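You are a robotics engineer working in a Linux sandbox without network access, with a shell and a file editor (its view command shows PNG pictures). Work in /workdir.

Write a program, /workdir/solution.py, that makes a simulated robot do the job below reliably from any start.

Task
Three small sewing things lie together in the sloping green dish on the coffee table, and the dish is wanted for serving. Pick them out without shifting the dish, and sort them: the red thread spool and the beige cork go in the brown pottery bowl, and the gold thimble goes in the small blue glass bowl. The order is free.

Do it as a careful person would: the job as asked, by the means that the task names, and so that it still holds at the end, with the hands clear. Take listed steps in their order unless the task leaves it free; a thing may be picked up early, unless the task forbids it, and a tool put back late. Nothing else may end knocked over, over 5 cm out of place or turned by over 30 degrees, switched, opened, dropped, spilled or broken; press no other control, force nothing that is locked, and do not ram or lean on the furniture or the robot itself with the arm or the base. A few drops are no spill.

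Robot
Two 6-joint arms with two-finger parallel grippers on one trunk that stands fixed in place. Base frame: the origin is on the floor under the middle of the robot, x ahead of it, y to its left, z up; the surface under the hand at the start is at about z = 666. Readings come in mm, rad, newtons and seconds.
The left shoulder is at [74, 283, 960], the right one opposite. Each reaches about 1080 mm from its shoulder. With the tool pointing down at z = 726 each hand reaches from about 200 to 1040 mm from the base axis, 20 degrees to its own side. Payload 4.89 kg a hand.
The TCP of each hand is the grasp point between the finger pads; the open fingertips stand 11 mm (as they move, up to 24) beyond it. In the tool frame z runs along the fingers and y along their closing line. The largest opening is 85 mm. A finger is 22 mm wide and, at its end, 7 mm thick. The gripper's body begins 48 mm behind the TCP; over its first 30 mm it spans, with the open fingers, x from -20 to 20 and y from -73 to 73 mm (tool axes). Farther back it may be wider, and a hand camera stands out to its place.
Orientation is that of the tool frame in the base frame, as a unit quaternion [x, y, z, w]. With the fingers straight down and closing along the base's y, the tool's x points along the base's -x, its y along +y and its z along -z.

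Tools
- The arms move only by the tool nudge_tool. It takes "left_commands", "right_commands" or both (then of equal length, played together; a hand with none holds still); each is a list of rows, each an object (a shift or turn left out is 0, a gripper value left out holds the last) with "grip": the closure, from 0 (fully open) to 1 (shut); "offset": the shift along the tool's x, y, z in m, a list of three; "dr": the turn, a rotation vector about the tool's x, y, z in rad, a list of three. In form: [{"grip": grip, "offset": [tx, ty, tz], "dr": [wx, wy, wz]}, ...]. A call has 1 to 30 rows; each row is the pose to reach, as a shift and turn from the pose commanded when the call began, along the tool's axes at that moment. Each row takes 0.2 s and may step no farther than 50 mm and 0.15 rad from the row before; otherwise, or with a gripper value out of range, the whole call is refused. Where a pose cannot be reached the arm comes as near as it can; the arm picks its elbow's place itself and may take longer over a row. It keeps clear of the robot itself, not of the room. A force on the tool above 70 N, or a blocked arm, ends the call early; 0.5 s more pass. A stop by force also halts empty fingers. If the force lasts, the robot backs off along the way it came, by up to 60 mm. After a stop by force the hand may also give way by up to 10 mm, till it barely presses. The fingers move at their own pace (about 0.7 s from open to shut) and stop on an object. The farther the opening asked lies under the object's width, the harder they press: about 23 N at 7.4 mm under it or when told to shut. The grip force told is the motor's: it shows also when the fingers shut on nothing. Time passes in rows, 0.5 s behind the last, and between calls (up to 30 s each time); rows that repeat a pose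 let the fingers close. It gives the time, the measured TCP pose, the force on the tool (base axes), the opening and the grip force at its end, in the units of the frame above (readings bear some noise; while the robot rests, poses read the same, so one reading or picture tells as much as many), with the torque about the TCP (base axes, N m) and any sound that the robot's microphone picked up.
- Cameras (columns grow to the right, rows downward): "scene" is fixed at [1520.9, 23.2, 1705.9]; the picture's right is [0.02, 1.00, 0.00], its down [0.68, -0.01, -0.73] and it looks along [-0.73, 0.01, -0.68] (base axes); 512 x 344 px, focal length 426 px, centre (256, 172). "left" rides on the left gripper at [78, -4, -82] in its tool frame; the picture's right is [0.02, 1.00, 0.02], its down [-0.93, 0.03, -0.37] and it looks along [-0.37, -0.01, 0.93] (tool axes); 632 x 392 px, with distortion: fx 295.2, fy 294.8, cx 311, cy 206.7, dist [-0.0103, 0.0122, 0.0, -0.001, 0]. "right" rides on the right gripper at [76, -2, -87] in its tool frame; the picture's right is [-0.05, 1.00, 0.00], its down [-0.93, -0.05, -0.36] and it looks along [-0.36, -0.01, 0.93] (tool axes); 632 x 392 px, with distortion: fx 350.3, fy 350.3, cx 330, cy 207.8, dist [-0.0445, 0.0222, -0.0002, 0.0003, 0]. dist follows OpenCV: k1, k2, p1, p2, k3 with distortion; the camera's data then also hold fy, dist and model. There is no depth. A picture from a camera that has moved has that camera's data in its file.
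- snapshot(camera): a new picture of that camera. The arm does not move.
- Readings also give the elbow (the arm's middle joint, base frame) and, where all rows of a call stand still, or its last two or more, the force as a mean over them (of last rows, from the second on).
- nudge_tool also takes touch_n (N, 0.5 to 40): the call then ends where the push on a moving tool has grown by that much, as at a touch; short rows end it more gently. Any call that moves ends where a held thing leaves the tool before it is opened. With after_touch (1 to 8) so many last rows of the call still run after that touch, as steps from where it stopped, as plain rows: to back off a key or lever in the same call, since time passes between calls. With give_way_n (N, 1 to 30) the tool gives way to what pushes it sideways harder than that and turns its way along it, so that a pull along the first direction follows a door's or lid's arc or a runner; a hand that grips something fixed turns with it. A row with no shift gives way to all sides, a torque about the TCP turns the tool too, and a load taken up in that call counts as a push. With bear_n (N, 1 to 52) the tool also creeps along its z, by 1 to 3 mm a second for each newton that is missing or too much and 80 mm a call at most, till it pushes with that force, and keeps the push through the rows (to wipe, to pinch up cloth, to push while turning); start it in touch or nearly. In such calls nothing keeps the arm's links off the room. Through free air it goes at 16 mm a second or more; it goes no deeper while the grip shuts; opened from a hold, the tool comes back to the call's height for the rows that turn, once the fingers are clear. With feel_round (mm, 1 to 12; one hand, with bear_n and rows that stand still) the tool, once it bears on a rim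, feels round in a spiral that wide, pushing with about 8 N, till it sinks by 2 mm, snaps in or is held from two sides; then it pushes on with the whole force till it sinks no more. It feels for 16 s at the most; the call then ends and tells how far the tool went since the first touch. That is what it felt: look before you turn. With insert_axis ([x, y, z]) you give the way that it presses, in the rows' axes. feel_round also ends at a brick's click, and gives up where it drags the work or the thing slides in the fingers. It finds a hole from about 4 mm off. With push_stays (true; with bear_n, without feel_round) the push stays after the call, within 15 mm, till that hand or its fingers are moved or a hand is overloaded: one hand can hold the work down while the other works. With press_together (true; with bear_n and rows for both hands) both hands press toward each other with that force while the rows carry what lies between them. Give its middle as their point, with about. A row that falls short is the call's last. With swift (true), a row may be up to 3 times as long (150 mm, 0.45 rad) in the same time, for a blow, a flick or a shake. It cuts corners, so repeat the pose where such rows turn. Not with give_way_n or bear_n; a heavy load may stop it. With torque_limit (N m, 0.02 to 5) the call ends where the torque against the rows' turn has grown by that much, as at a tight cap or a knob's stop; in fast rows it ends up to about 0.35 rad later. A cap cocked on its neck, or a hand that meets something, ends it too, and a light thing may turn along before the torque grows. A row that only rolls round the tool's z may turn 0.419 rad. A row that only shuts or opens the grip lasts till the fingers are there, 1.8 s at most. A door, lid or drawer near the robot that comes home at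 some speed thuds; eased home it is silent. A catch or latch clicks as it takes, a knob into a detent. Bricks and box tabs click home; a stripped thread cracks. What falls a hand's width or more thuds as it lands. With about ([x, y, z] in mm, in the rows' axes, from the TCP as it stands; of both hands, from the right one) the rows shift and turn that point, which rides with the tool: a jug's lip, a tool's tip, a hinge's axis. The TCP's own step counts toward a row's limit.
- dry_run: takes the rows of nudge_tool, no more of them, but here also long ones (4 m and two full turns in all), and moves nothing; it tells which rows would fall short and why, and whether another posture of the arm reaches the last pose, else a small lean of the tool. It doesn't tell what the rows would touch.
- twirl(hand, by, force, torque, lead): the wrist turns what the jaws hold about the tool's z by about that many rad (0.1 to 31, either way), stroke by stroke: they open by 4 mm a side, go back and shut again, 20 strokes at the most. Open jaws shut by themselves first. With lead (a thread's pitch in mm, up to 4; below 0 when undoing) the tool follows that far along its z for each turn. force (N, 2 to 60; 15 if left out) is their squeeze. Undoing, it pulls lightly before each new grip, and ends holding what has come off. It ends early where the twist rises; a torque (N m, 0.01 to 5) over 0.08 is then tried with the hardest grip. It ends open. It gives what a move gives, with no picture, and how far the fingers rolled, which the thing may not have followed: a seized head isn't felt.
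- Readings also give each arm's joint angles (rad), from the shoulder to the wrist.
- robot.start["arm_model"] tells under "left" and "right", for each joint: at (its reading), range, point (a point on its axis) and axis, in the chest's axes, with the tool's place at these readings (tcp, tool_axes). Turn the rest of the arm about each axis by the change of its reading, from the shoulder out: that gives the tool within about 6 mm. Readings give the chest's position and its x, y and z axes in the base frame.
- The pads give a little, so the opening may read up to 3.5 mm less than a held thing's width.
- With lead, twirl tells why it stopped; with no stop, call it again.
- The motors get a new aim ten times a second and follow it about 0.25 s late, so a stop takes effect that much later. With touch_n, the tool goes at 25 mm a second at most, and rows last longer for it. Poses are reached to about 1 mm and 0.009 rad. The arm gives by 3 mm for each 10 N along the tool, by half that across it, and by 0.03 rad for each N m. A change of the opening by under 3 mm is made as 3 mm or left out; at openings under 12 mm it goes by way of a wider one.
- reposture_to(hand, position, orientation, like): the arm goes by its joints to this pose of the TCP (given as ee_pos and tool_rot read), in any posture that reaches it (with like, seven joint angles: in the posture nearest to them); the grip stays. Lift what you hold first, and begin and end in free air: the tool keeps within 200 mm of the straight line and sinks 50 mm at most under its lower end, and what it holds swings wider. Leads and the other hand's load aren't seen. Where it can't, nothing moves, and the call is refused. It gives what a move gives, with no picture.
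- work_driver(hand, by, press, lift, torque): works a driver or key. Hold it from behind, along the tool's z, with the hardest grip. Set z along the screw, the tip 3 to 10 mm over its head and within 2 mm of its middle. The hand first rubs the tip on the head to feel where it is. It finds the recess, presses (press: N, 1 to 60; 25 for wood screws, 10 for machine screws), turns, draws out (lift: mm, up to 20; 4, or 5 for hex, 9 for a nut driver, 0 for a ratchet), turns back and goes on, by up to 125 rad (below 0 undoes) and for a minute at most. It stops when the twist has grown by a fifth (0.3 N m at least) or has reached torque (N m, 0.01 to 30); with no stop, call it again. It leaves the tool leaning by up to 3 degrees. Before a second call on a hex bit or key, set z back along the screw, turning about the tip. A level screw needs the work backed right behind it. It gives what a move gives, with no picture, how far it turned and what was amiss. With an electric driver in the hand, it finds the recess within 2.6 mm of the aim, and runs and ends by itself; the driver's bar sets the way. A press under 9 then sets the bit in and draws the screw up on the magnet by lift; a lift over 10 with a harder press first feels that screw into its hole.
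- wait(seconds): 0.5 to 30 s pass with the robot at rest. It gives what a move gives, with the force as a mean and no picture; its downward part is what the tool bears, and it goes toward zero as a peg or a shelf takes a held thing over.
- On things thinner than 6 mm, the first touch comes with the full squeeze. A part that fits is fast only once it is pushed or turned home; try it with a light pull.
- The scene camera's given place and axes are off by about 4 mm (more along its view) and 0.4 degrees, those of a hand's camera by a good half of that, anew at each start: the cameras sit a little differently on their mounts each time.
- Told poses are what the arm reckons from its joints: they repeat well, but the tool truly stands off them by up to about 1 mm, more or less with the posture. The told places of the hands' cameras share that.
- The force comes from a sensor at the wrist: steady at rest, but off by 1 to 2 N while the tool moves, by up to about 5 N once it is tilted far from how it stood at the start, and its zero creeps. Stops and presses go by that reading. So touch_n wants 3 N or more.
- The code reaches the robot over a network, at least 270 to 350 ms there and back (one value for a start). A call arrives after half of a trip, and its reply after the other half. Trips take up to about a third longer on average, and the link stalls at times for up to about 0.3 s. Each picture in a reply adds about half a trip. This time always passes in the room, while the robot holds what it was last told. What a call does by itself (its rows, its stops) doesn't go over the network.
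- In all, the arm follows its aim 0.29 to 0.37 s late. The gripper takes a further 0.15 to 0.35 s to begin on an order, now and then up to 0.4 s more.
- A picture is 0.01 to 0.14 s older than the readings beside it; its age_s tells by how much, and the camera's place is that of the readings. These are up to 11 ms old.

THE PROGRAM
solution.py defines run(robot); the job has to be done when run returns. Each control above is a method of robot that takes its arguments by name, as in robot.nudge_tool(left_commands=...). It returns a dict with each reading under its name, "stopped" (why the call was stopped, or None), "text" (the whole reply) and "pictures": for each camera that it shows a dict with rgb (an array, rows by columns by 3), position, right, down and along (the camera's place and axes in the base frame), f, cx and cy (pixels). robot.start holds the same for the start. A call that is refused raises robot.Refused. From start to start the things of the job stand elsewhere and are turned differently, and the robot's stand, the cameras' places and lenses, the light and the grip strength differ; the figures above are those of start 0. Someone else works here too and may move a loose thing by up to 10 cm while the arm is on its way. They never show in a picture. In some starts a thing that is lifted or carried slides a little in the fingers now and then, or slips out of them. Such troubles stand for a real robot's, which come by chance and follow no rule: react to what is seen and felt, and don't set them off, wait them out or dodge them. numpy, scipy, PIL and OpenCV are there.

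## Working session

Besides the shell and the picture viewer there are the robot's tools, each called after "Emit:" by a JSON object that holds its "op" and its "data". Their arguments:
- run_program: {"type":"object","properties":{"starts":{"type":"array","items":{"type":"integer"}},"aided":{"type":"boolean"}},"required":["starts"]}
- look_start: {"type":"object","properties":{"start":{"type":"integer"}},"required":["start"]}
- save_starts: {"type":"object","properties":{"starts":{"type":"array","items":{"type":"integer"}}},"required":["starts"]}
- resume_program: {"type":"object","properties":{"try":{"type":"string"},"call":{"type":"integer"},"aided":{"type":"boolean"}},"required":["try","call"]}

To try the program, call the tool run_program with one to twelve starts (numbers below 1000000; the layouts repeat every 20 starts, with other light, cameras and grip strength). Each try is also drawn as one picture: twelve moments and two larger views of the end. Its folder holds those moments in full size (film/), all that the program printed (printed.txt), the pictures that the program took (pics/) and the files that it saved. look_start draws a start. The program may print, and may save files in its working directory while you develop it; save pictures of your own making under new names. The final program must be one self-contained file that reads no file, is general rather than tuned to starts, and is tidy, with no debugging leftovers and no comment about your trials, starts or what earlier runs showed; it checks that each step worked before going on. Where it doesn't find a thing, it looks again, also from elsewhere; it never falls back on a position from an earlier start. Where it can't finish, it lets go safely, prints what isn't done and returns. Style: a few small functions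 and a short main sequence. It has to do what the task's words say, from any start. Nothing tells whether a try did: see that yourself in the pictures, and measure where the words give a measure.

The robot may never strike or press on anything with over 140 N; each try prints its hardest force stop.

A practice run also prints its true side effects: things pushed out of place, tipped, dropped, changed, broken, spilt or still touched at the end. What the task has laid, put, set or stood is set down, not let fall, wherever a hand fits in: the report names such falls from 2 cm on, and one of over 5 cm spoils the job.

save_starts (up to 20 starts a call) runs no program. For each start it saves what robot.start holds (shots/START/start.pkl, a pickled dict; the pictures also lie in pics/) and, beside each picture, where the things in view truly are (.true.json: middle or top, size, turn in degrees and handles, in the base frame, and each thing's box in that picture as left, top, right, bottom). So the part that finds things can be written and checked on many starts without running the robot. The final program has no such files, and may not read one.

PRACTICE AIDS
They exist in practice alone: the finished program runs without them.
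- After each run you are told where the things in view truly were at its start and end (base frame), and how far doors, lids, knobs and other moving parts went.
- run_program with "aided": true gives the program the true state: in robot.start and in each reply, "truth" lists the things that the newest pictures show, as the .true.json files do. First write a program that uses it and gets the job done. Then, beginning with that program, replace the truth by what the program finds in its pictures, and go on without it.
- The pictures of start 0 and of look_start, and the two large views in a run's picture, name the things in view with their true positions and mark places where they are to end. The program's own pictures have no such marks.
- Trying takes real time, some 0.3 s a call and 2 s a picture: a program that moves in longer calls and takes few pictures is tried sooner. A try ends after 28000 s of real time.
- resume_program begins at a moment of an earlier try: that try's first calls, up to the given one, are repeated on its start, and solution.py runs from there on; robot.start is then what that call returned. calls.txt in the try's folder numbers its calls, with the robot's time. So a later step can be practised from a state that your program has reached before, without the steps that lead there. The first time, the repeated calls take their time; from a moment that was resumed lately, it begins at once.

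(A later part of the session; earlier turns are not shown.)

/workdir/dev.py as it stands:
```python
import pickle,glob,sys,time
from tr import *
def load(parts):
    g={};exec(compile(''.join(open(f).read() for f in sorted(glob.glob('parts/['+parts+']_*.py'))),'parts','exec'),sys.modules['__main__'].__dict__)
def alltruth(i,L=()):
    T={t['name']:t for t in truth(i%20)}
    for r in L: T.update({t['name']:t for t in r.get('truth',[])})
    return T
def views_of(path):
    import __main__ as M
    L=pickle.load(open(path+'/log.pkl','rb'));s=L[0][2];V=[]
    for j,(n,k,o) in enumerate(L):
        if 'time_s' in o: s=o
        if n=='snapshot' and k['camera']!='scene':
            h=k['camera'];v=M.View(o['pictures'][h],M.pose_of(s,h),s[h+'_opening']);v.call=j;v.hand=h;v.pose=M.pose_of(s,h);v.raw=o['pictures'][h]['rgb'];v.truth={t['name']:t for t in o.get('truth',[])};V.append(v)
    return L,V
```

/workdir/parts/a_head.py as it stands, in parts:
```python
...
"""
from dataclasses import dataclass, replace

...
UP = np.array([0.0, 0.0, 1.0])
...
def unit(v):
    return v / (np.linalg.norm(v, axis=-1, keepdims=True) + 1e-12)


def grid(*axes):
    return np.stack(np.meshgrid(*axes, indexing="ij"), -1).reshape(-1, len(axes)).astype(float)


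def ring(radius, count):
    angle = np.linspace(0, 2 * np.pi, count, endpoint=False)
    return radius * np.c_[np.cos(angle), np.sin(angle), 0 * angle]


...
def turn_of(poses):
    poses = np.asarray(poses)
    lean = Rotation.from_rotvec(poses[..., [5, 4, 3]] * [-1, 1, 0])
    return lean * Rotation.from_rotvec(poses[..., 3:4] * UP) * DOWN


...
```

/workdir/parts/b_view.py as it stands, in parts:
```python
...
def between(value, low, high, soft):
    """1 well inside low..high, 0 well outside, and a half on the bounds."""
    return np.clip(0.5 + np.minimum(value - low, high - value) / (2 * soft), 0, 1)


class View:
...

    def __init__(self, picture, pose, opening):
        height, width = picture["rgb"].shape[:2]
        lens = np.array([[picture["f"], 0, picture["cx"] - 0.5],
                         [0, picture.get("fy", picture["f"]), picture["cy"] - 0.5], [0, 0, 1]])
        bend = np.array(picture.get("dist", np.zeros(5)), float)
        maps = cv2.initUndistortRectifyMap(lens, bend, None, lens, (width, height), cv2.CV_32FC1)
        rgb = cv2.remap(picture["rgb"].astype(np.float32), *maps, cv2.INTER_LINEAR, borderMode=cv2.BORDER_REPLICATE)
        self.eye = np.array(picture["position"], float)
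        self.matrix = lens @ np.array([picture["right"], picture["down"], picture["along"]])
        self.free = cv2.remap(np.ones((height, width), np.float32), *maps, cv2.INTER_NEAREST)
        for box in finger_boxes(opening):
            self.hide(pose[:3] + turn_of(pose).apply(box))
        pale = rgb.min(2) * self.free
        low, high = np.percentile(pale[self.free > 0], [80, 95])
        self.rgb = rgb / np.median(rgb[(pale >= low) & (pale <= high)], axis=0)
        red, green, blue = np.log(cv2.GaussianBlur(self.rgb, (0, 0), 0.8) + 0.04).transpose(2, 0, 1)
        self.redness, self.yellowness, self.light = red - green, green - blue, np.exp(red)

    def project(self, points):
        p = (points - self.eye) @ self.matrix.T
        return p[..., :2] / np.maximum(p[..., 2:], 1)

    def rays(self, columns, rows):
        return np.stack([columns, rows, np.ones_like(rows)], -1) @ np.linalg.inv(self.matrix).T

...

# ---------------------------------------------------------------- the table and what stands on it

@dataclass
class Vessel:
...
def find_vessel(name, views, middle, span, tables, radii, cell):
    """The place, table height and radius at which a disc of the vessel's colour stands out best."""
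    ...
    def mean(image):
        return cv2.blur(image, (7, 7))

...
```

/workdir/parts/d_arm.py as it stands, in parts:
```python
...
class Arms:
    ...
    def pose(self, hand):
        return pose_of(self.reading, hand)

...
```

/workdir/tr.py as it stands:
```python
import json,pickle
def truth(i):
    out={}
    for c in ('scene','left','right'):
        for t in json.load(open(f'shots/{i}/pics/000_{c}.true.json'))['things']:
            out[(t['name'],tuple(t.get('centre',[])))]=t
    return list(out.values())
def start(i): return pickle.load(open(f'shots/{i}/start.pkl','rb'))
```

View /tmp/a.png

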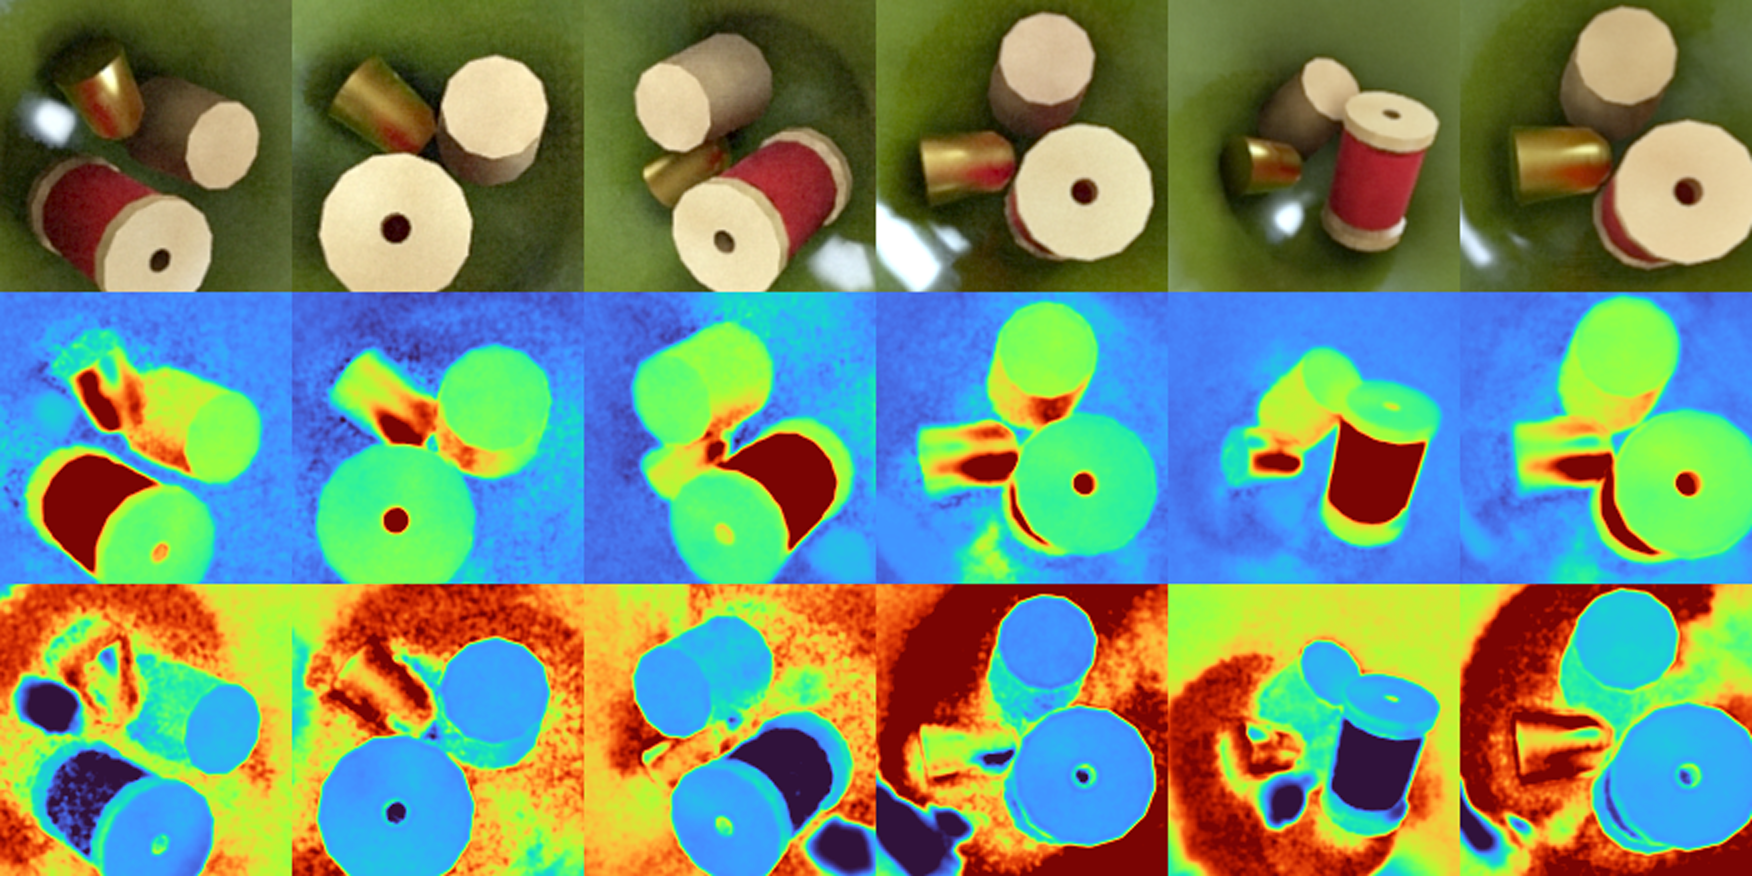

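Emit:
{"op": "run_program", "data": {"starts": [1,3,5,12,13,16,19], "aided": true}}

```text
start 1: the program ran to its end; ended at 45 s after 20 calls; force stops 0; side effects: none; picture: runs/005_start1/film.png
truly, at the start (base frame, mm): thread spool middle [782.0, -153.0, 700.0], turned 90.0 degrees; porridge bowl middle [371.0, -248.0, 702.0], turned 8.0 degrees; cork middle [818.0, -157.0, 693.0], turned 89.0 degrees; thimble middle [800.0, -134.0, 686.0], turned -174.0 degrees; tea light bowl middle [529.0, 222.0, 698.0], turned -138.0 degrees; pebble middle [701.0, 0.0, 684.0], turned 91.0 degrees; candlestick middle [883.0, 159.0, 765.0], turned 76.0 degrees; pebble middle [796.0, 4.0, 684.0], turned -156.0 degrees; glazed dish middle [800.0, -152.0, 694.0], turned 91.0 degrees
truly, at the end (base frame, mm): thread spool middle [782.0, -153.0, 700.0], turned 90.0 degrees; porridge bowl middle [371.0, -248.0, 702.0], turned 8.0 degrees; cork middle [818.0, -157.0, 693.0], turned 89.0 degrees; thimble middle [800.0, -134.0, 686.0], turned -174.0 degrees; tea light bowl middle [529.0, 222.0, 698.0], turned -138.0 degrees; glazed dish middle [800.0, -152.0, 694.0], turned 91.0 degrees; table lamp switch middle [925.0, -158.0, 741.0], turned to -0.0 degrees (shut 0.0, open 20.0); pebble middle [796.0, 4.0, 684.0], turned -156.0 degrees; pebble middle [701.0, 0.0, 684.0], turned 91.0 degrees; table lamp middle [1017.0, -108.0, 896.0], turned 91.0 degrees; candlestick middle [883.0, 159.0, 765.0], turned 76.0 degrees
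truly, parts that move: table lamp switch turns from 0 (shut) to 20 (open) degrees: -0 at the start, -0 to -0 on the way, -0 at the end

start 3: the program ran to its end; ended at 48 s after 20 calls; force stops 0; side effects: none; picture: runs/005_start3/film.png
truly, at the start (base frame, mm): thread spool middle [754.0, -77.0, 637.0], turned 99.0 degrees; porridge bowl middle [601.0, 232.0, 635.0], turned -45.0 degrees; cork middle [778.0, -90.0, 627.0], turned 178.0 degrees; thimble middle [759.0, -63.0, 620.0], turned -157.0 degrees; tea light bowl middle [512.0, 4.0, 631.0], turned 18.0 degrees; candlestick middle [818.0, 220.0, 689.0], turned 112.0 degrees; pebble middle [754.0, 156.0, 618.0], turned 175.0 degrees; pebble middle [667.0, 42.0, 618.0], turned 75.0 degrees; glazed dish middle [761.0, -82.0, 628.0], turned 94.0 degrees; table lamp switch middle [874.0, -80.0, 670.0], turned to -0.0 degrees (shut 0.0, open 20.0); table lamp middle [954.0, -29.0, 811.0], turned 94.0 degrees
truly, at the end (base frame, mm): thread spool middle [754.0, -77.0, 637.0], turned 99.0 degrees; porridge bowl middle [601.0, 232.0, 635.0], turned -45.0 degrees; cork middle [778.0, -90.0, 627.0], turned 178.0 degrees; thimble middle [759.0, -63.0, 620.0], turned -157.0 degrees; tea light bowl middle [512.0, 4.0, 631.0], turned 18.0 degrees; glazed dish middle [761.0, -82.0, 628.0], turned 94.0 degrees; pebble middle [667.0, 42.0, 618.0], turned 75.0 degrees; table lamp middle [954.0, -29.0, 811.0], turned 94.0 degrees; pebble middle [754.0, 156.0, 618.0], turned 175.0 degrees; candlestick middle [818.0, 220.0, 689.0], turned 112.0 degrees
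truly, parts that move: table lamp switch turns from 0 (shut) to 20 (open) degrees: -0 at the start, -0 to -0 on the way, -0 at the end

start 5: the program ran to its end; ended at 52 s after 21 calls; force stops 0; side effects: none; picture: runs/005_start5/film.png
truly, at the start (base frame, mm): thread spool middle [821.0, 190.0, 703.0], turned 176.0 degrees; porridge bowl middle [878.0, -211.0, 705.0], turned 97.0 degrees; cork middle [819.0, 228.0, 695.0], turned -169.0 degrees; thimble middle [800.0, 213.0, 690.0], turned -122.0 degrees; tea light bowl middle [627.0, -68.0, 701.0], turned 85.0 degrees; candlestick middle [527.0, 328.0, 771.0], turned 167.0 degrees; pebble middle [590.0, 217.0, 686.0], turned -95.0 degrees; pebble middle [635.0, 132.0, 686.0], turned -130.0 degrees; table lamp middle [795.0, 429.0, 900.0], turned 176.0 degrees; table lamp switch middle [838.0, 332.0, 744.0], turned to -0.0 degrees (shut 0.0, open 20.0); reading glasses middle [508.0, 516.0, 690.0], turned -98.0 degrees
truly, at the end (base frame, mm): thread spool middle [821.0, 190.0, 703.0], turned 176.0 degrees; porridge bowl middle [878.0, -211.0, 705.0], turned 97.0 degrees; cork middle [819.0, 228.0, 695.0], turned -169.0 degrees; thimble middle [800.0, 213.0, 690.0], turned -122.0 degrees; tea light bowl middle [627.0, -68.0, 701.0], turned 85.0 degrees; glazed dish middle [822.0, 208.0, 696.0], turned 176.0 degrees; table lamp switch middle [838.0, 332.0, 744.0], turned to -0.0 degrees (shut 0.0, open 20.0); pebble middle [635.0, 132.0, 686.0], turned -130.0 degrees; pebble middle [590.0, 217.0, 686.0], turned -95.0 degrees; table lamp middle [795.0, 429.0, 900.0], turned 176.0 degrees; candlestick middle [527.0, 328.0, 771.0], turned 167.0 degrees
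truly, parts that move: table lamp switch turns from 0 (shut) to 20 (open) degrees: -0 at the start, -0 to -0 on the way, -0 at the end

start 12: the program ran to its end; ended at 51 s after 22 calls; force stops 0; side effects: none; picture: runs/005_start12/film.png
truly, at the start (base frame, mm): thread spool middle [484.0, -152.0, 672.0], turned -2.0 degrees; porridge bowl middle [498.0, 186.0, 673.0], turned 180.0 degrees; cork middle [470.0, -183.0, 665.0], turned -59.0 degrees; thimble middle [503.0, -173.0, 658.0], turned 95.0 degrees; tea light bowl middle [706.0, 52.0, 669.0], turned -170.0 degrees; table lamp middle [520.0, -384.0, 864.0], turned -1.0 degrees; glazed dish middle [484.0, -169.0, 666.0], turned -1.0 degrees; pebble middle [619.0, -107.0, 655.0], turned -11.0 degrees
truly, at the end (base frame, mm): thread spool middle [484.0, -152.0, 672.0], turned -2.0 degrees; porridge bowl middle [498.0, 186.0, 673.0], turned 180.0 degrees; cork middle [470.0, -183.0, 665.0], turned -59.0 degrees; thimble middle [503.0, -173.0, 658.0], turned 95.0 degrees; tea light bowl middle [706.0, 52.0, 669.0], turned -170.0 degrees; glazed dish middle [484.0, -169.0, 666.0], turned -1.0 degrees; table lamp switch middle [474.0, -291.0, 712.0], turned to -0.0 degrees (shut 0.0, open 20.0); pebble middle [619.0, -107.0, 655.0], turned -11.0 degrees; table lamp middle [520.0, -384.0, 864.0], turned -1.0 degrees; pebble middle [716.0, -156.0, 655.0], turned 110.0 degrees; candlestick middle [767.0, -269.0, 734.0], turned 43.0 degrees
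truly, parts that move: table lamp switch turns from 0 (shut) to 20 (open) degrees: -0 at the start, -0 to -0 on the way, -0 at the end

start 13: the program ran to its end; ended at 48 s after 20 calls; force stops 0; side effects: none; picture: runs/005_start13/film.png
truly, at the start (base frame, mm): thread spool middle [700.0, -148.0, 607.0], turned 11.0 degrees; porridge bowl middle [713.0, 157.0, 612.0], turned -26.0 degrees; cork middle [725.0, -179.0, 603.0], turned -94.0 degrees; thimble middle [721.0, -154.0, 597.0], turned 151.0 degrees; tea light bowl middle [426.0, 42.0, 608.0], turned 113.0 degrees; glazed dish middle [709.0, -169.0, 604.0], turned 86.0 degrees; pebble middle [658.0, 11.0, 594.0], turned 141.0 degrees; candlestick middle [832.0, 91.0, 664.0], turned 114.0 degrees; table lamp switch middle [818.0, -183.0, 645.0], turned to -0.0 degrees (shut 0.0, open 20.0); pebble middle [769.0, 35.0, 594.0], turned 124.0 degrees
truly, at the end (base frame, mm): thread spool middle [700.0, -148.0, 607.0], turned 11.0 degrees; porridge bowl middle [713.0, 157.0, 612.0], turned -26.0 degrees; cork middle [725.0, -179.0, 603.0], turned -94.0 degrees; thimble middle [721.0, -154.0, 597.0], turned 151.0 degrees; tea light bowl middle [426.0, 42.0, 608.0], turned 113.0 degrees; glazed dish middle [709.0, -169.0, 604.0], turned 86.0 degrees; table lamp switch middle [818.0, -183.0, 645.0], turned to -0.0 degrees (shut 0.0, open 20.0); pebble middle [658.0, 11.0, 594.0], turned 141.0 degrees; table lamp middle [903.0, -146.0, 781.0], turned 86.0 degrees; pebble middle [769.0, 35.0, 594.0], turned 124.0 degrees; candlestick middle [832.0, 91.0, 664.0], turned 114.0 degrees
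truly, parts that move: table lamp switch turns from 0 (shut) to 20 (open) degrees: -0 at the start, -0 to -0 on the way, -0 at the end

start 16: the program ran to its end; ended at 47 s after 20 calls; force stops 0; side effects: none; picture: runs/005_start16/film.png
truly, at the start (base frame, mm): thread spool middle [758.0, -200.0, 643.0], turned 84.0 degrees; porridge bowl middle [415.0, -160.0, 641.0], turned 2.0 degrees; cork middle [787.0, -209.0, 634.0], turned 86.0 degrees; thimble middle [807.0, -205.0, 639.0], turned 87.0 degrees; tea light bowl middle [621.0, 25.0, 638.0], turned -75.0 degrees; pebble middle [718.0, -36.0, 625.0], turned 74.0 degrees; pebble middle [788.0, 7.0, 625.0], turned -171.0 degrees
truly, at the end (base frame, mm): thread spool middle [758.0, -200.0, 643.0], turned 84.0 degrees; porridge bowl middle [415.0, -160.0, 641.0], turned 2.0 degrees; cork middle [787.0, -209.0, 634.0], turned 86.0 degrees; thimble middle [807.0, -205.0, 639.0], turned 87.0 degrees; tea light bowl middle [621.0, 25.0, 638.0], turned -75.0 degrees; glazed dish middle [774.0, -199.0, 634.0], turned 86.0 degrees; table lamp switch middle [888.0, -213.0, 677.0], turned to -0.0 degrees (shut 0.0, open 20.0); pebble middle [718.0, -36.0, 625.0], turned 74.0 degrees; pebble middle [788.0, 7.0, 625.0], turned -171.0 degrees; table lamp middle [975.0, -173.0, 819.0], turned 86.0 degrees; candlestick middle [907.0, 136.0, 698.0], turned 116.0 degrees
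truly, parts that move: table lamp switch turns from 0 (shut) to 20 (open) degrees: -0 at the start, -0 to -0 on the way, -0 at the end

start 19: the program ran to its end; ended at 48 s after 21 calls; force stops 0; side effects: none; picture: runs/005_start19/film.png
truly, at the start (base frame, mm): thread spool middle [730.0, -133.0, 642.0], turned 92.0 degrees; porridge bowl middle [469.0, -229.0, 644.0], turned -127.0 degrees; cork middle [758.0, -157.0, 635.0], turned -19.0 degrees; thimble middle [751.0, -134.0, 629.0], turned 151.0 degrees; tea light bowl middle [590.0, 281.0, 641.0], turned -106.0 degrees; pebble middle [709.0, 55.0, 626.0], turned -172.0 degrees; candlestick middle [852.0, 137.0, 700.0], turned 93.0 degrees; pebble middle [665.0, -26.0, 626.0], turned 97.0 degrees; glazed dish middle [742.0, -147.0, 636.0], turned 87.0 degrees; table lamp switch middle [856.0, -160.0, 679.0], turned to -0.0 degrees (shut 0.0, open 20.0)
truly, at the end (base frame, mm): thread spool middle [730.0, -133.0, 642.0], turned 92.0 degrees; porridge bowl middle [469.0, -229.0, 644.0], turned -127.0 degrees; cork middle [758.0, -157.0, 635.0], turned -19.0 degrees; thimble middle [751.0, -134.0, 629.0], turned 151.0 degrees; tea light bowl middle [590.0, 281.0, 641.0], turned -106.0 degrees; glazed dish middle [742.0, -147.0, 636.0], turned 87.0 degrees; table lamp switch middle [856.0, -160.0, 679.0], turned to -0.0 degrees (shut 0.0, open 20.0); pebble middle [665.0, -26.0, 626.0], turned 97.0 degrees; table lamp middle [943.0, -118.0, 822.0], turned 87.0 degrees; pebble middle [709.0, 55.0, 626.0], turned -172.0 degrees; candlestick middle [852.0, 137.0, 700.0], turned 93.0 degrees
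truly, parts that move: table lamp switch turns from 0 (shut) to 20 (open) degrees: -0 at the start, -0 to -0 on the way, -0 at the end
```

```bash
cd /workdir; cat > parts/c_things.py <<'E'
# ---------------------------------------------------------------- the small things

# Each thing's usual diameter and length, and its outline: (radius, height, material up to the next point).
THINGS = {
    "spool": (28.5, 43, [(0, -1, "wood"), (1, -1, "wood"), (1, -0.8, "thread"), (0.88, -0.8, "thread"),
                         (0.88, 0.8, "thread"), (1, 0.8, "wood"), (1, 1, "wood"), (0, 1, "")]),
    "cork": (26.5, 28.5, [(0, -1, "wood"), (1, -1, "wood"), (0.8, 1, "wood"), (0, 1, "")]),
    "thimble": (19, 23, [(0, -1, "gold"), (1, -1, "gold"), (0.75, 0.75, "gold"), (0.45, 1, "gold"), (0, 1, "")]),
}
MATERIALS = ["thread", "wood", "gold"]


@dataclass
class Thing:
    name: str
    centre: np.ndarray
    axis: np.ndarray
    diameter: float
    length: float
    score: float

    def surface(self):
        return skin(self.name, np.r_[self.centre, self.axis, self.diameter, self.length][None])[0][0]

    def distance(self, points):
        """The signed distance of points from the cylinder round the thing."""
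        along = (points - self.centre) @ self.axis
        across = np.linalg.norm(points - self.centre - along[..., None] * self.axis, axis=-1)
        a, b = abs(along) - self.length / 2, across - self.diameter / 2
        return np.hypot(np.maximum(a, 0), np.maximum(b, 0)) + np.minimum(np.maximum(a, b), 0)


@lru_cache
def patches(name):
    """Small patches of a thing of radius and half length 1: places, normals times areas, materials."""
    places, normals, materials = [], [], []
    outline = THINGS[name][2]
    for (r0, h0, material), (r1, h1, _) in zip(outline, outline[1:]):
        bands = int(4.5 * np.hypot(r1 - r0, h1 - h0)) + 1
        for part in (np.arange(bands) + 0.5) / bands:
            r, h = r0 + part * (r1 - r0), h0 + part * (h1 - h0)
            spokes = Rotation.from_rotvec(len(places) * UP).apply(ring(1, int(22 * r) + 3))
            places.append(r * spokes + h * UP)
            normals.append(((h1 - h0) * spokes - (r1 - r0) * UP) * 2 * np.pi * r / len(spokes) / bands)
            materials += [MATERIALS.index(material)] * len(spokes)
    return np.vstack(places), np.vstack(normals), np.array(materials)


def skin(name, guesses):
    """The patches' places and area normals for each guess (centre, axis, diameter, length)."""
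    places, normals, _ = patches(name)
    axis = unit(guesses[:, 3:6])
    side = unit(np.cross(axis, [0.5, 0.3, 0.8]))
    frames = np.stack([side, np.cross(axis, side), axis], axis=1)
    size = guesses[:, None, [6, 6, 7]] / 2
    return guesses[:, None, :3] + (places * size) @ frames, (normals * size.prod(2, keepdims=True) / size) @ frames


def material_maps(view, others, blur):
    """Per material and pixel, from 1 (its colour) to -1; 0 where the hand or another thing is."""
    r, y = view.redness, view.yellowness
    warm = between(r, 0.02, 9, 0.06) * between(r + y, 0.25, 9, 0.08)
    thread = between(r - 1.5 * y, 0.5, 9, 0.15)
    wood = warm * between(y, 0.1, 0.68, 0.08) * (1 - thread)
    gold = warm * between(y, 0.62, 9, 0.12)
    maps = np.dstack([2 * thread - 1, 1.5 * wood + 0.5 * warm - 1, 1.1 * gold + 0.7 * warm - 0.8]) * view.free[..., None]
    for other in others:
        cv2.fillConvexPoly(maps, cv2.convexHull(view.project(other.surface()).round().astype(np.int32)), (0, 0, 0))
    return cv2.GaussianBlur(maps, (0, 0), blur)


def look_up(view, maps, points, material):
    columns, rows = np.moveaxis(view.project(points).round().astype(int), -1, 0)
    inside = (rows >= 0) & (rows < maps.shape[0]) & (columns >= 0) & (columns < maps.shape[1])
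    return maps[rows * inside, columns * inside, material] * inside


def agreement(name, guesses, views, maps):
    """The area, per view, over which each guess covers its own colours, less that over which it does not."""
    places, normals = skin(name, guesses)
    total = 0
    for view, evidence in zip(views, maps):
        facing = np.maximum(np.sum(normals * unit(view.eye - places), axis=2), 0)
        total += np.sum(facing * look_up(view, evidence, places, patches(name)[2]), axis=1)
    return total / len(views)


def fit_thing(name, views, others, seeds, scale):
    """The pose and size in which the thing explains the views best, searched from the likeliest seed places."""
    rng = np.random.default_rng(1)
    usual = scale * np.array(THINGS[name][:2])
    slack = usual * (0.06 if name == "thimble" else 0.02)
    votes = sum(look_up(view, material_maps(view, others, 7), seeds, patches(name)[2].min()) for view in views)
    maps = [material_maps(view, others, 1.5) for view in views]
    centres = seeds[rng.choice(np.argsort(-votes)[:40], 600)]
    guesses = np.c_[centres, unit(rng.normal(size=(600, 3))), np.tile(usual, (600, 1))]
    for spread in np.geomspace(1, 0.06, 26):
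        merit = agreement(name, guesses, views, maps) / usual.prod() - 0.006 * np.sum(((guesses[:, 6:] - usual) / slack) ** 2, axis=1)
        best = guesses[np.argsort(-merit)[:12]]
        guesses = np.repeat(best, 10, axis=0)
        guesses[1:] += spread * rng.normal(size=(119, 8)) * np.r_[3, 3, 3, 0.3, 0.3, 0.3, slack]
        guesses[:, 3:6] = unit(guesses[:, 3:6])
        guesses[5::10, 3:6] *= -1
    return Thing(name, best[0, :3], best[0, 3:6], *best[0, 6:], merit.max())


def fit_things(names, views, seeds, scale):
    """Those of the named things that the views show near the seed places."""
    found = {}
    for name in names * 2 if len(names) > 1 else names:
        found.pop(name, None)
        thing = fit_thing(name, views, list(found.values()), seeds, scale)
        if thing.score > 0.05:
            found[name] = thing
    return found


E
sed -i 's/^from dataclasses import dataclass, replace/from dataclasses import dataclass, replace\nfrom functools import lru_cache/' parts/a_head.py
cat >> dev.py <<'E'
TN={'spool':'thread spool','cork':'cork','thimble':'thimble'}
def draw(v,things,c,half=75,S=1.5):
    import numpy as np,cv2
    im=cv2.resize((v.rgb**.7*220).clip(0,255).astype(np.uint8)[...,::-1],None,fx=S,fy=S,interpolation=cv2.INTER_CUBIC)
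    for t in things:
        cv2.polylines(im,[cv2.convexHull(((v.project(t.surface())+.5)*S).astype(np.int32))],True,{'spool':(255,255,0),'cork':(255,0,255),'thimble':(255,255,255)}[t.name],1)
    im=cv2.copyMakeBorder(im,400,400,400,400,0);c=(v.project(c)*S).clip(0,[632*S,392*S]).astype(int)+400;h=int(half*S)
    return im[c[1]-h:c[1]+h,c[0]-h:c[0]+h].copy()
E
cat > t6.py <<'E'
from dev import *
load('abcde')
np.set_printoptions(precision=1,suppress=True)
rows=[]
for f in ['runs/004_start0']+sorted(glob.glob('runs/005_*')):
    L,V=views_of(f);V=V[6:];T=V[0].truth;[T.update(v.truth) for v in V];D=T['glazed dish']
    foot=np.r_[D['centre'][:2],D['foot_top_z'][0]];sc=D['size'][0]/212
    seeds=foot+grid(np.arange(-90,91,4),np.arange(-90,91,4),np.arange(6,50,4))
    t=time.time();F=fit_things(list(THINGS),V,seeds,sc)
    d=find_vessel('green dish',V,foot,150,foot[2]+np.arange(-12,13,1),104*sc+np.arange(-5,5,1),1.5)
    print(f[9:],'%.1fs'%(time.time()-t),'dish',d.foot-foot,'%.1f'%(d.radius/sc),end=' ')
    for n,t in F.items(): print('|',n,'%.2f'%t.score,t.centre-T[TN[n]]['centre'],int(np.degrees(np.arccos(t.axis[2]))),T[TN[n]]['tilt'],np.array([t.diameter,t.length])-T[TN[n]]['size'][1:],end=' ')
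    print()
    rows.append(np.hstack([draw(v,F.values(),foot+25*UP,70) for v in V]))
cv2.imwrite('/tmp/a.png',np.hstack([np.vstack(rows[:4]),np.vstack(rows[4:8])]))
E
python3 t6.py
```

```text
start0 7.4s dish [-4.5  1.5  1. ] 105.0 | spool 0.34 [-3.3  1.1  1.2] 173 0 [-0.3 -0.1] | cork 0.67 [-1.1 -0.6 -2.4] 164 0 [-0.1 -0. ] | thimble 0.35 [-4.5 -2.   4.2] 54 96 [-0.4  0.3] 
start1 8.1s dish [ 0.  0. -1.] 104.0 | spool 0.31 [ 2.7  1.7 -2.6] 172 0 [-0.2  0.1] | cork 0.63 [ 1.  -1.  -4.9] 174 0 [-0.1 -0.1] | thimble 0.36 [0.3 2.6 1.9] 67 96 [ 0.7 -0.6] 
start12 7.1s dish [1.5 3.  2. ] 105.0 | spool 0.16 [ 2.1 -3.   0.5] 12 0 [0.2 0.2] | cork 0.66 [-0.   2.5  2.4] 2 0 [0.4 0.5] | thimble 0.25 [0.3 4.7 7.4] 72 96 [0.2 3. ] 
start13 7.6s dish [0. 0. 0.] 106.2 | spool 0.63 [-0.4  0.8 -1.7] 83 77 [0.5 0.1] | cork 0.56 [ 0.3 -1.6 -2. ] 171 0 [0.3 0.4] | thimble 0.52 [0.8 0.8 3.1] 54 96 [0.1 0.7] 
start16 7.0s dish [0.  1.5 0. ] 105.0 | spool 0.27 [0.9 0.5 0.1] 170 16 [-0.2  0. ] | cork 0.48 [ 0.4 -0.1  0.4] 2 0 [0.6 0.3] | thimble 0.26 [-3.2 -0.9 -0.7] 72 28 [-0.9  0.5] 
start19 7.7s dish [ 0.  -1.5 -2. ] 103.0 | cork 0.51 [-0.5 -0.6  0.6] 3 0 [0.6 0.4] | thimble 0.54 [-23.    3.3  16.4] 56 96 [0.3 1.4] 
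start3 7.6s dish [-1.5  3.   0. ] 103.0 | spool 0.40 [ 1.5  3.7 -2.5] 124 50 [-0.1  0.2] | cork 0.56 [-0.8  2.  -3.4] 172 0 [0.5 0.2] | thimble 0.13 [ 1.7  3.1 -4.4] 147 96 [0.9 1.1] 
start5 7.8s dish [ 0.  -1.5 -1. ] 104.9 | cork 0.66 [ 0.3 -1.6 -5.6] 177 0 [0.1 0.1] | thimble 0.38 [ 2.4 -1.2  1.3] 80 97 [-2.3  1.5] 
```

View /tmp/a.png

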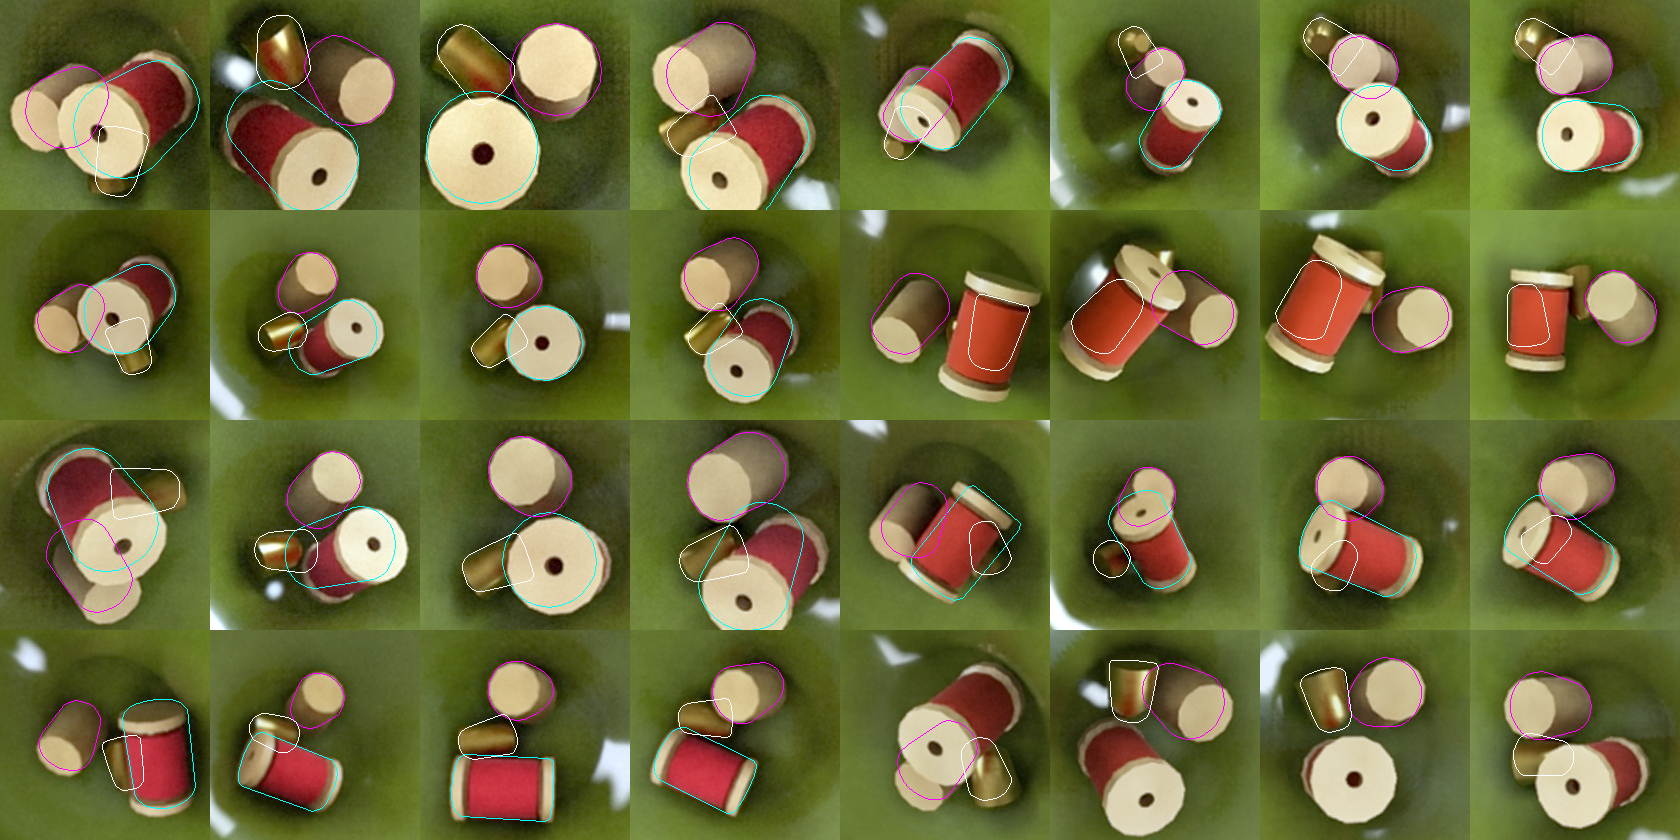

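```bash
cd /workdir; cat > t7.py <<'E'
from dev import *
load('abcde')
rows=[]
for f in ['runs/004_start0','runs/005_start12','runs/005_start3']:
    L,V=views_of(f);row=[]
    for v in (V[0],V[3]):
        S=4;im=cv2.resize((v.rgb**.6*240).clip(0,255).astype(np.uint8)[...,::-1],None,fx=S,fy=S,interpolation=cv2.INTER_CUBIC)
        for s in(-1,1):
            B=grid([-11,11],[42.6*s,49.6*s],[11,-26]);P=((v.project(v.pose[:3]+turn_of(v.pose).apply(B))+.5)*S).astype(int)
            for a in range(8):
                for b in (1,2,4):
                    cv2.line(im,tuple(P[a]),tuple(P[a^b]),(0,0,255),1)
            c=P.mean(0).astype(int)+300;row.append(cv2.copyMakeBorder(im,300,300,300,300,0)[c[1]-220:c[1]+220,c[0]-200:c[0]+200])
    rows.append(np.hstack(row))
cv2.imwrite('/tmp/a.png',np.vstack(rows))
E
python3 t7.py
```

```text
(no output)
```

View /tmp/a.png

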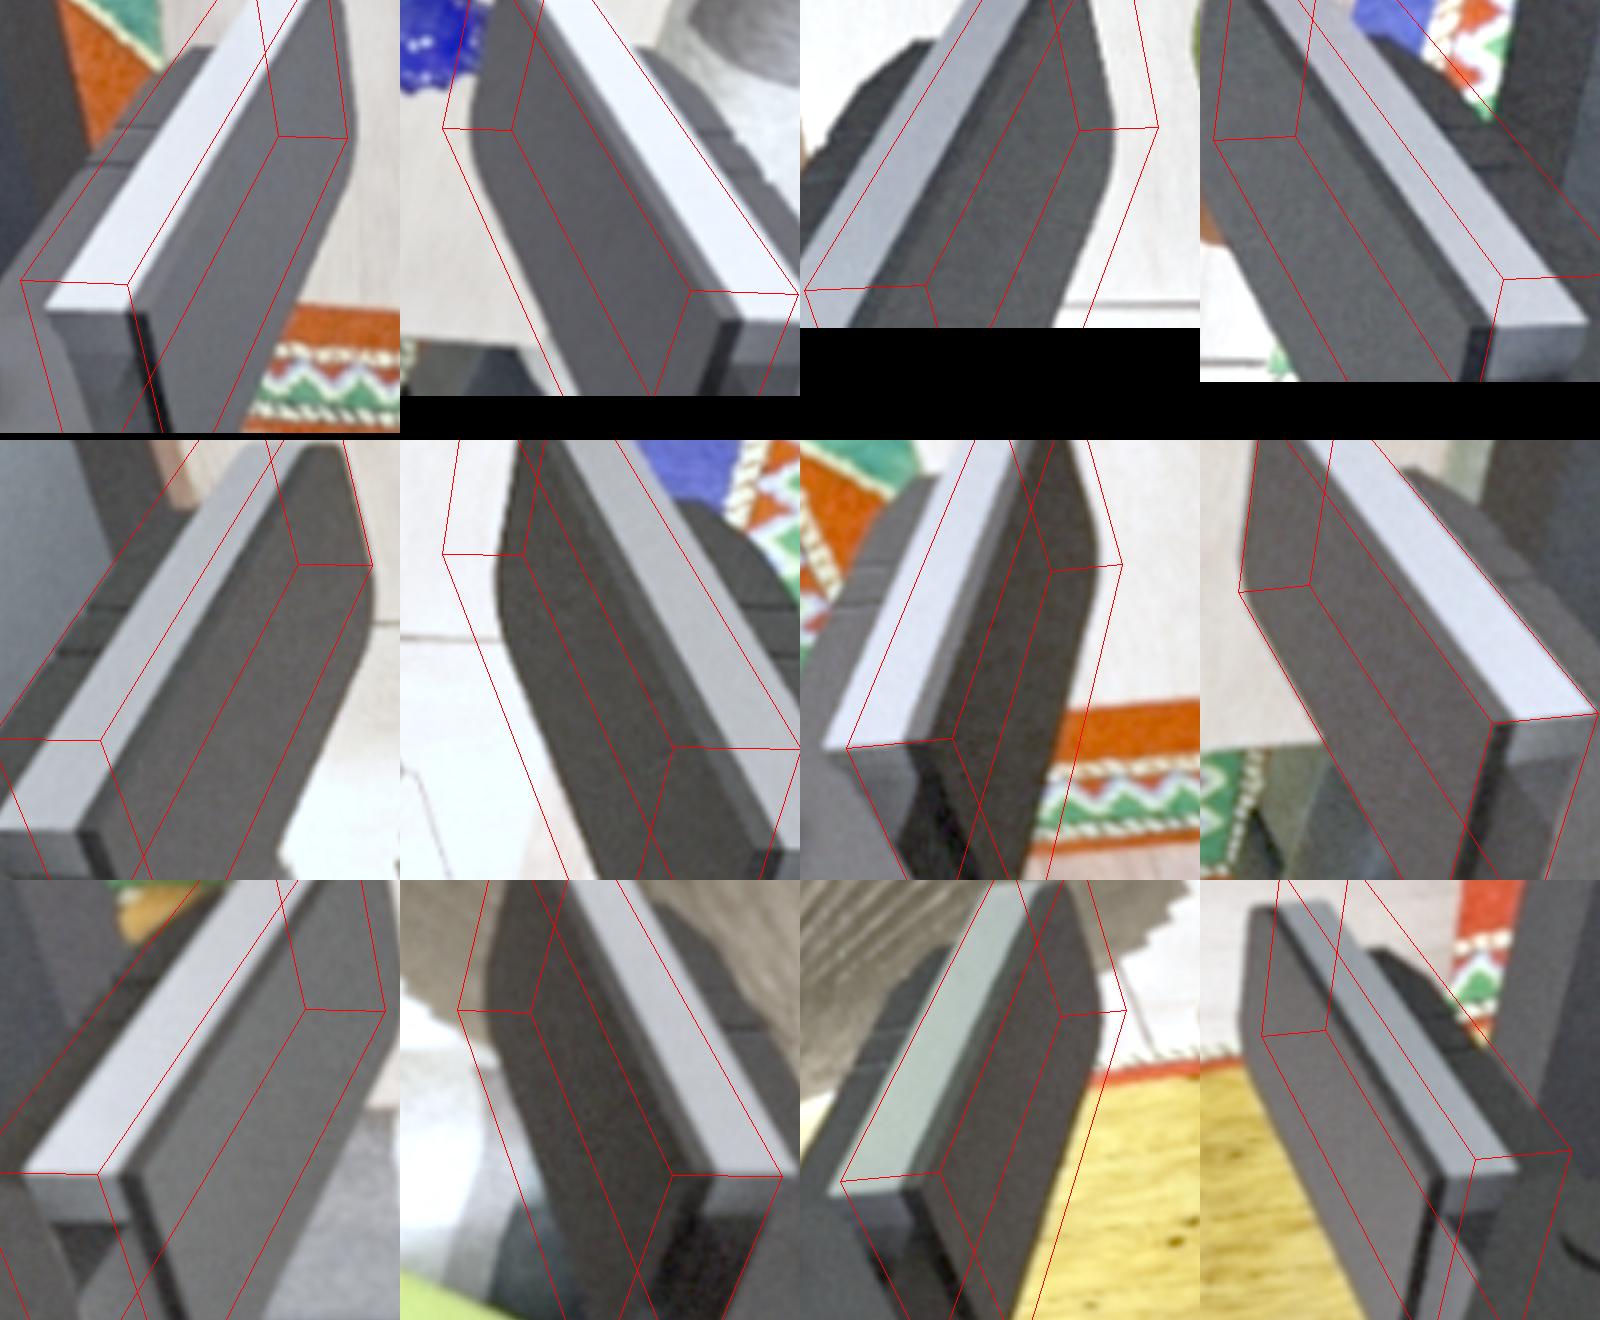

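```bash
cd /workdir; python3 - <<'E'
s=open('parts/b_view.py').read()
s=s.replace("def __init__(self, picture, pose, opening):","def __init__(self, picture, pose, opening, mount):")
s=s.replace('''self.eye = np.array(picture["position"], float)''','''self.pose, self.eye = pose, picture["position"] + turn_of(pose).apply(mount)''')
s=s.replace('''    def rays(self''','''    def look_up(self, maps, points, layer):
        """The values of a layer of maps where the points appear; 0 outside the picture."""
        columns, rows = np.moveaxis(self.project(points).round().astype(int), -1, 0)
        inside = (rows >= 0) & (rows < maps.shape[0]) & (columns >= 0) & (columns < maps.shape[1])
        return maps[rows * inside, columns * inside, layer] * inside

    def rays(self''')
s=s.replace('''

# ---------------------------------------------------------------- the table and''','''

def mount_error(views):
    """How far the camera sits off its told place (tool frame), from where it sees the open finger pads."""
    edges = [((11, 43.7, -25), (11, 43.7, 7), (0, 1, 0)), ((11, 50, -25), (11, 50, -12), (0, -1, 0)),
             ((11, 45, -26.5), (11, 49, -26.5), (0, 0, 1)), ((-11, 42.6, -15), (-11, 42.6, 6), (-2, 0, 0)),
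             ((-7, 42.6, 11), (7, 42.6, 11), (0, 0, 2))]
    points = np.vstack([np.linspace(a, b, 8) * [1, side, 1] for a, b, _ in edges for side in (1, -1)])
    lighter = np.vstack([np.tile(way, (8, 1)) * [1, side, 1] for _, _, way in edges for side in (1, -1)])
    view, turn = views[0], turn_of(views[0].pose).as_matrix()
    grey = np.log(np.mean([other.rgb.mean(2) for other in views], axis=0) + 0.05)
    error = np.zeros(3)
    for step, blur in ((0.8, 1.5), (0.15, 1.0)):
        image = cv2.GaussianBlur(grey, (0, 0), blur)[..., None]
        tried = error + step * grid(*[range(-10, 11)] * 3)
        light, dark = (view.look_up(image, view.pose[:3] + (points + way * lighter - tried[:, None]) @ turn.T, 0)
                       for way in (0.6, -0.6))
        error = tried[np.tanh(1.5 * (light - dark)).sum(1).argmax()]
    return error


# ---------------------------------------------------------------- the table and''')
open('parts/b_view.py','w').write(s)
s=open('parts/c_things.py').read()
a=s.index('def look_up');b=s.index('def agreement');s=s[:a]+s[b:]
s=s.replace('look_up(view, ','view.look_up(')
s=s.replace('''(1, -0.8, "thread"), (0.88, -0.8, "thread"),
                         (0.88, 0.8, "thread"), (1, 0.8, "wood"), (1, 1''','''(0.94, -0.8, "thread"), (0.94, 0.8, "wood"), (1, 1''')
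s=s.replace("thread = between(r - 1.5 * y, 0.5, 9, 0.15)","thread = between(r - 0.6 * y, 0.42, 9, 0.12)")
open('parts/c_things.py','w').write(s)
s=open('dev.py').read()
s=s.replace("s=L[0][2];V=[]","s=L[0][2];V=[];import numpy as np;mt={'left':np.zeros(3),'right':np.zeros(3)}").replace("s[h+'_opening'])","s[h+'_opening'],mt[h])").replace("V.append(v)\n","""V.append(v);v.mount=mt[h]
            own=[w for w in V if w.hand==h]
            if len(own)==3:
                mt[h]=M.mount_error(own)
                for w in own: w.eye=w.eye+M.turn_of(w.pose).apply(mt[h]);w.mount=mt[h]
""")
open('dev.py','w').write(s)
s=open('t6.py').read()
s=s.replace("print(f[9:],'%.1fs'%(time.time()-t),","print(f[14:],V[0].mount,")
open('t6.py','w').write(s)
E
python3 t6.py
```

```text
0 [1.6 2.8 1.6] dish [-1.5  1.5 -2. ] 105.9 | spool 0.54 [ 0.1  1.3 -0.5] 2 0 [-0.  -0.1] | cork 0.71 [-0.4  0.9 -0.6] 1 0 [0.1 0. ] | thimble 0.41 [-3.6  1.8 -0.6] 59 96 [-0.3  0.9] 
1 [-0.2  1.6 -1.2] dish [-1.5  0.  -1. ] 104.0 | spool 0.43 [ 0.3  0.6 -0.4] 176 0 [-0.1 -0.3] | cork 0.62 [-1.  -1.3 -4.1] 176 0 [-0.1  0. ] | thimble 0.39 [-1.6  2.1  2.1] 66 96 [ 0.9 -0.2] 
12 [ 1.3 -2.4  4.7] dish [ 1.5  0.  -1. ] 104.0 | spool 0.32 [ 0.4 -0.5  0.3] 2 0 [ 0.2 -0. ] | cork 0.70 [-0.3 -1.  -0.7] 2 0 [0.5 0.6] | thimble 0.38 [ 1.8 -0.2  1.2] 54 96 [-0.3  2.6] 
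13 [-0.1  0.   3.2] dish [ 0.  0. -1.] 105.1 | spool 0.69 [ 0.4 -0.4 -2.1] 78 77 [ 0.5 -0.5] | cork 0.55 [ 0.3 -1.8 -2.1] 172 0 [0.4 0.1] | thimble 0.51 [1.1 0.3 1.1] 52 96 [-0.   0.9] 
16 [-0.5  0.8  1.6] dish [ 0.  0. -1.] 105.0 | spool 0.34 [-0.2  0.3  0.4] 167 16 [-0.1 -0.6] | cork 0.48 [ 0.  -1.7 -5.1] 176 0 [0.4 0.3] | thimble 0.25 [-3.7 -1.4 -1. ] 77 28 [-1.1  0. ] 
19 [ 3.2 -0.4 -3.9] dish [ 0.  0. -1.] 105.0 | spool 0.48 [ 2.6  0.2 -1.2] 62 66 [ 0.1 -1. ] | cork 0.53 [ 0.9 -0.6  0.6] 1 0 [0.6 0.5] | thimble 0.14 [1.9 0.4 2.5] 40 96 [-0.7 -0.5] 
3 [ 2.6  2.6 -1.2] dish [-1.5  0.  -2. ] 105.0 | spool 0.53 [ 0.8  0.3 -1.5] 46 50 [0.1 0.1] | cork 0.65 [-0.2 -0.8 -3.3] 172 0 [0.3 0.2] | thimble 0.19 [ 1.7  1.6 -4.4] 155 96 [1.2 1. ] 
5 [ 0.7 -0.5  1.1] dish [ 0.  0. -3.] 105.9 | spool 0.15 [-0.6 -0.2 -0.4] 177 0 [-0.4 -0.1] | cork 0.62 [ 0.3  0.1 -0.3] 2 0 [-0.   0.2] | thimble 0.42 [ 1.8 -0.1 -0. ] 81 97 [-1.9  1.3] 
```

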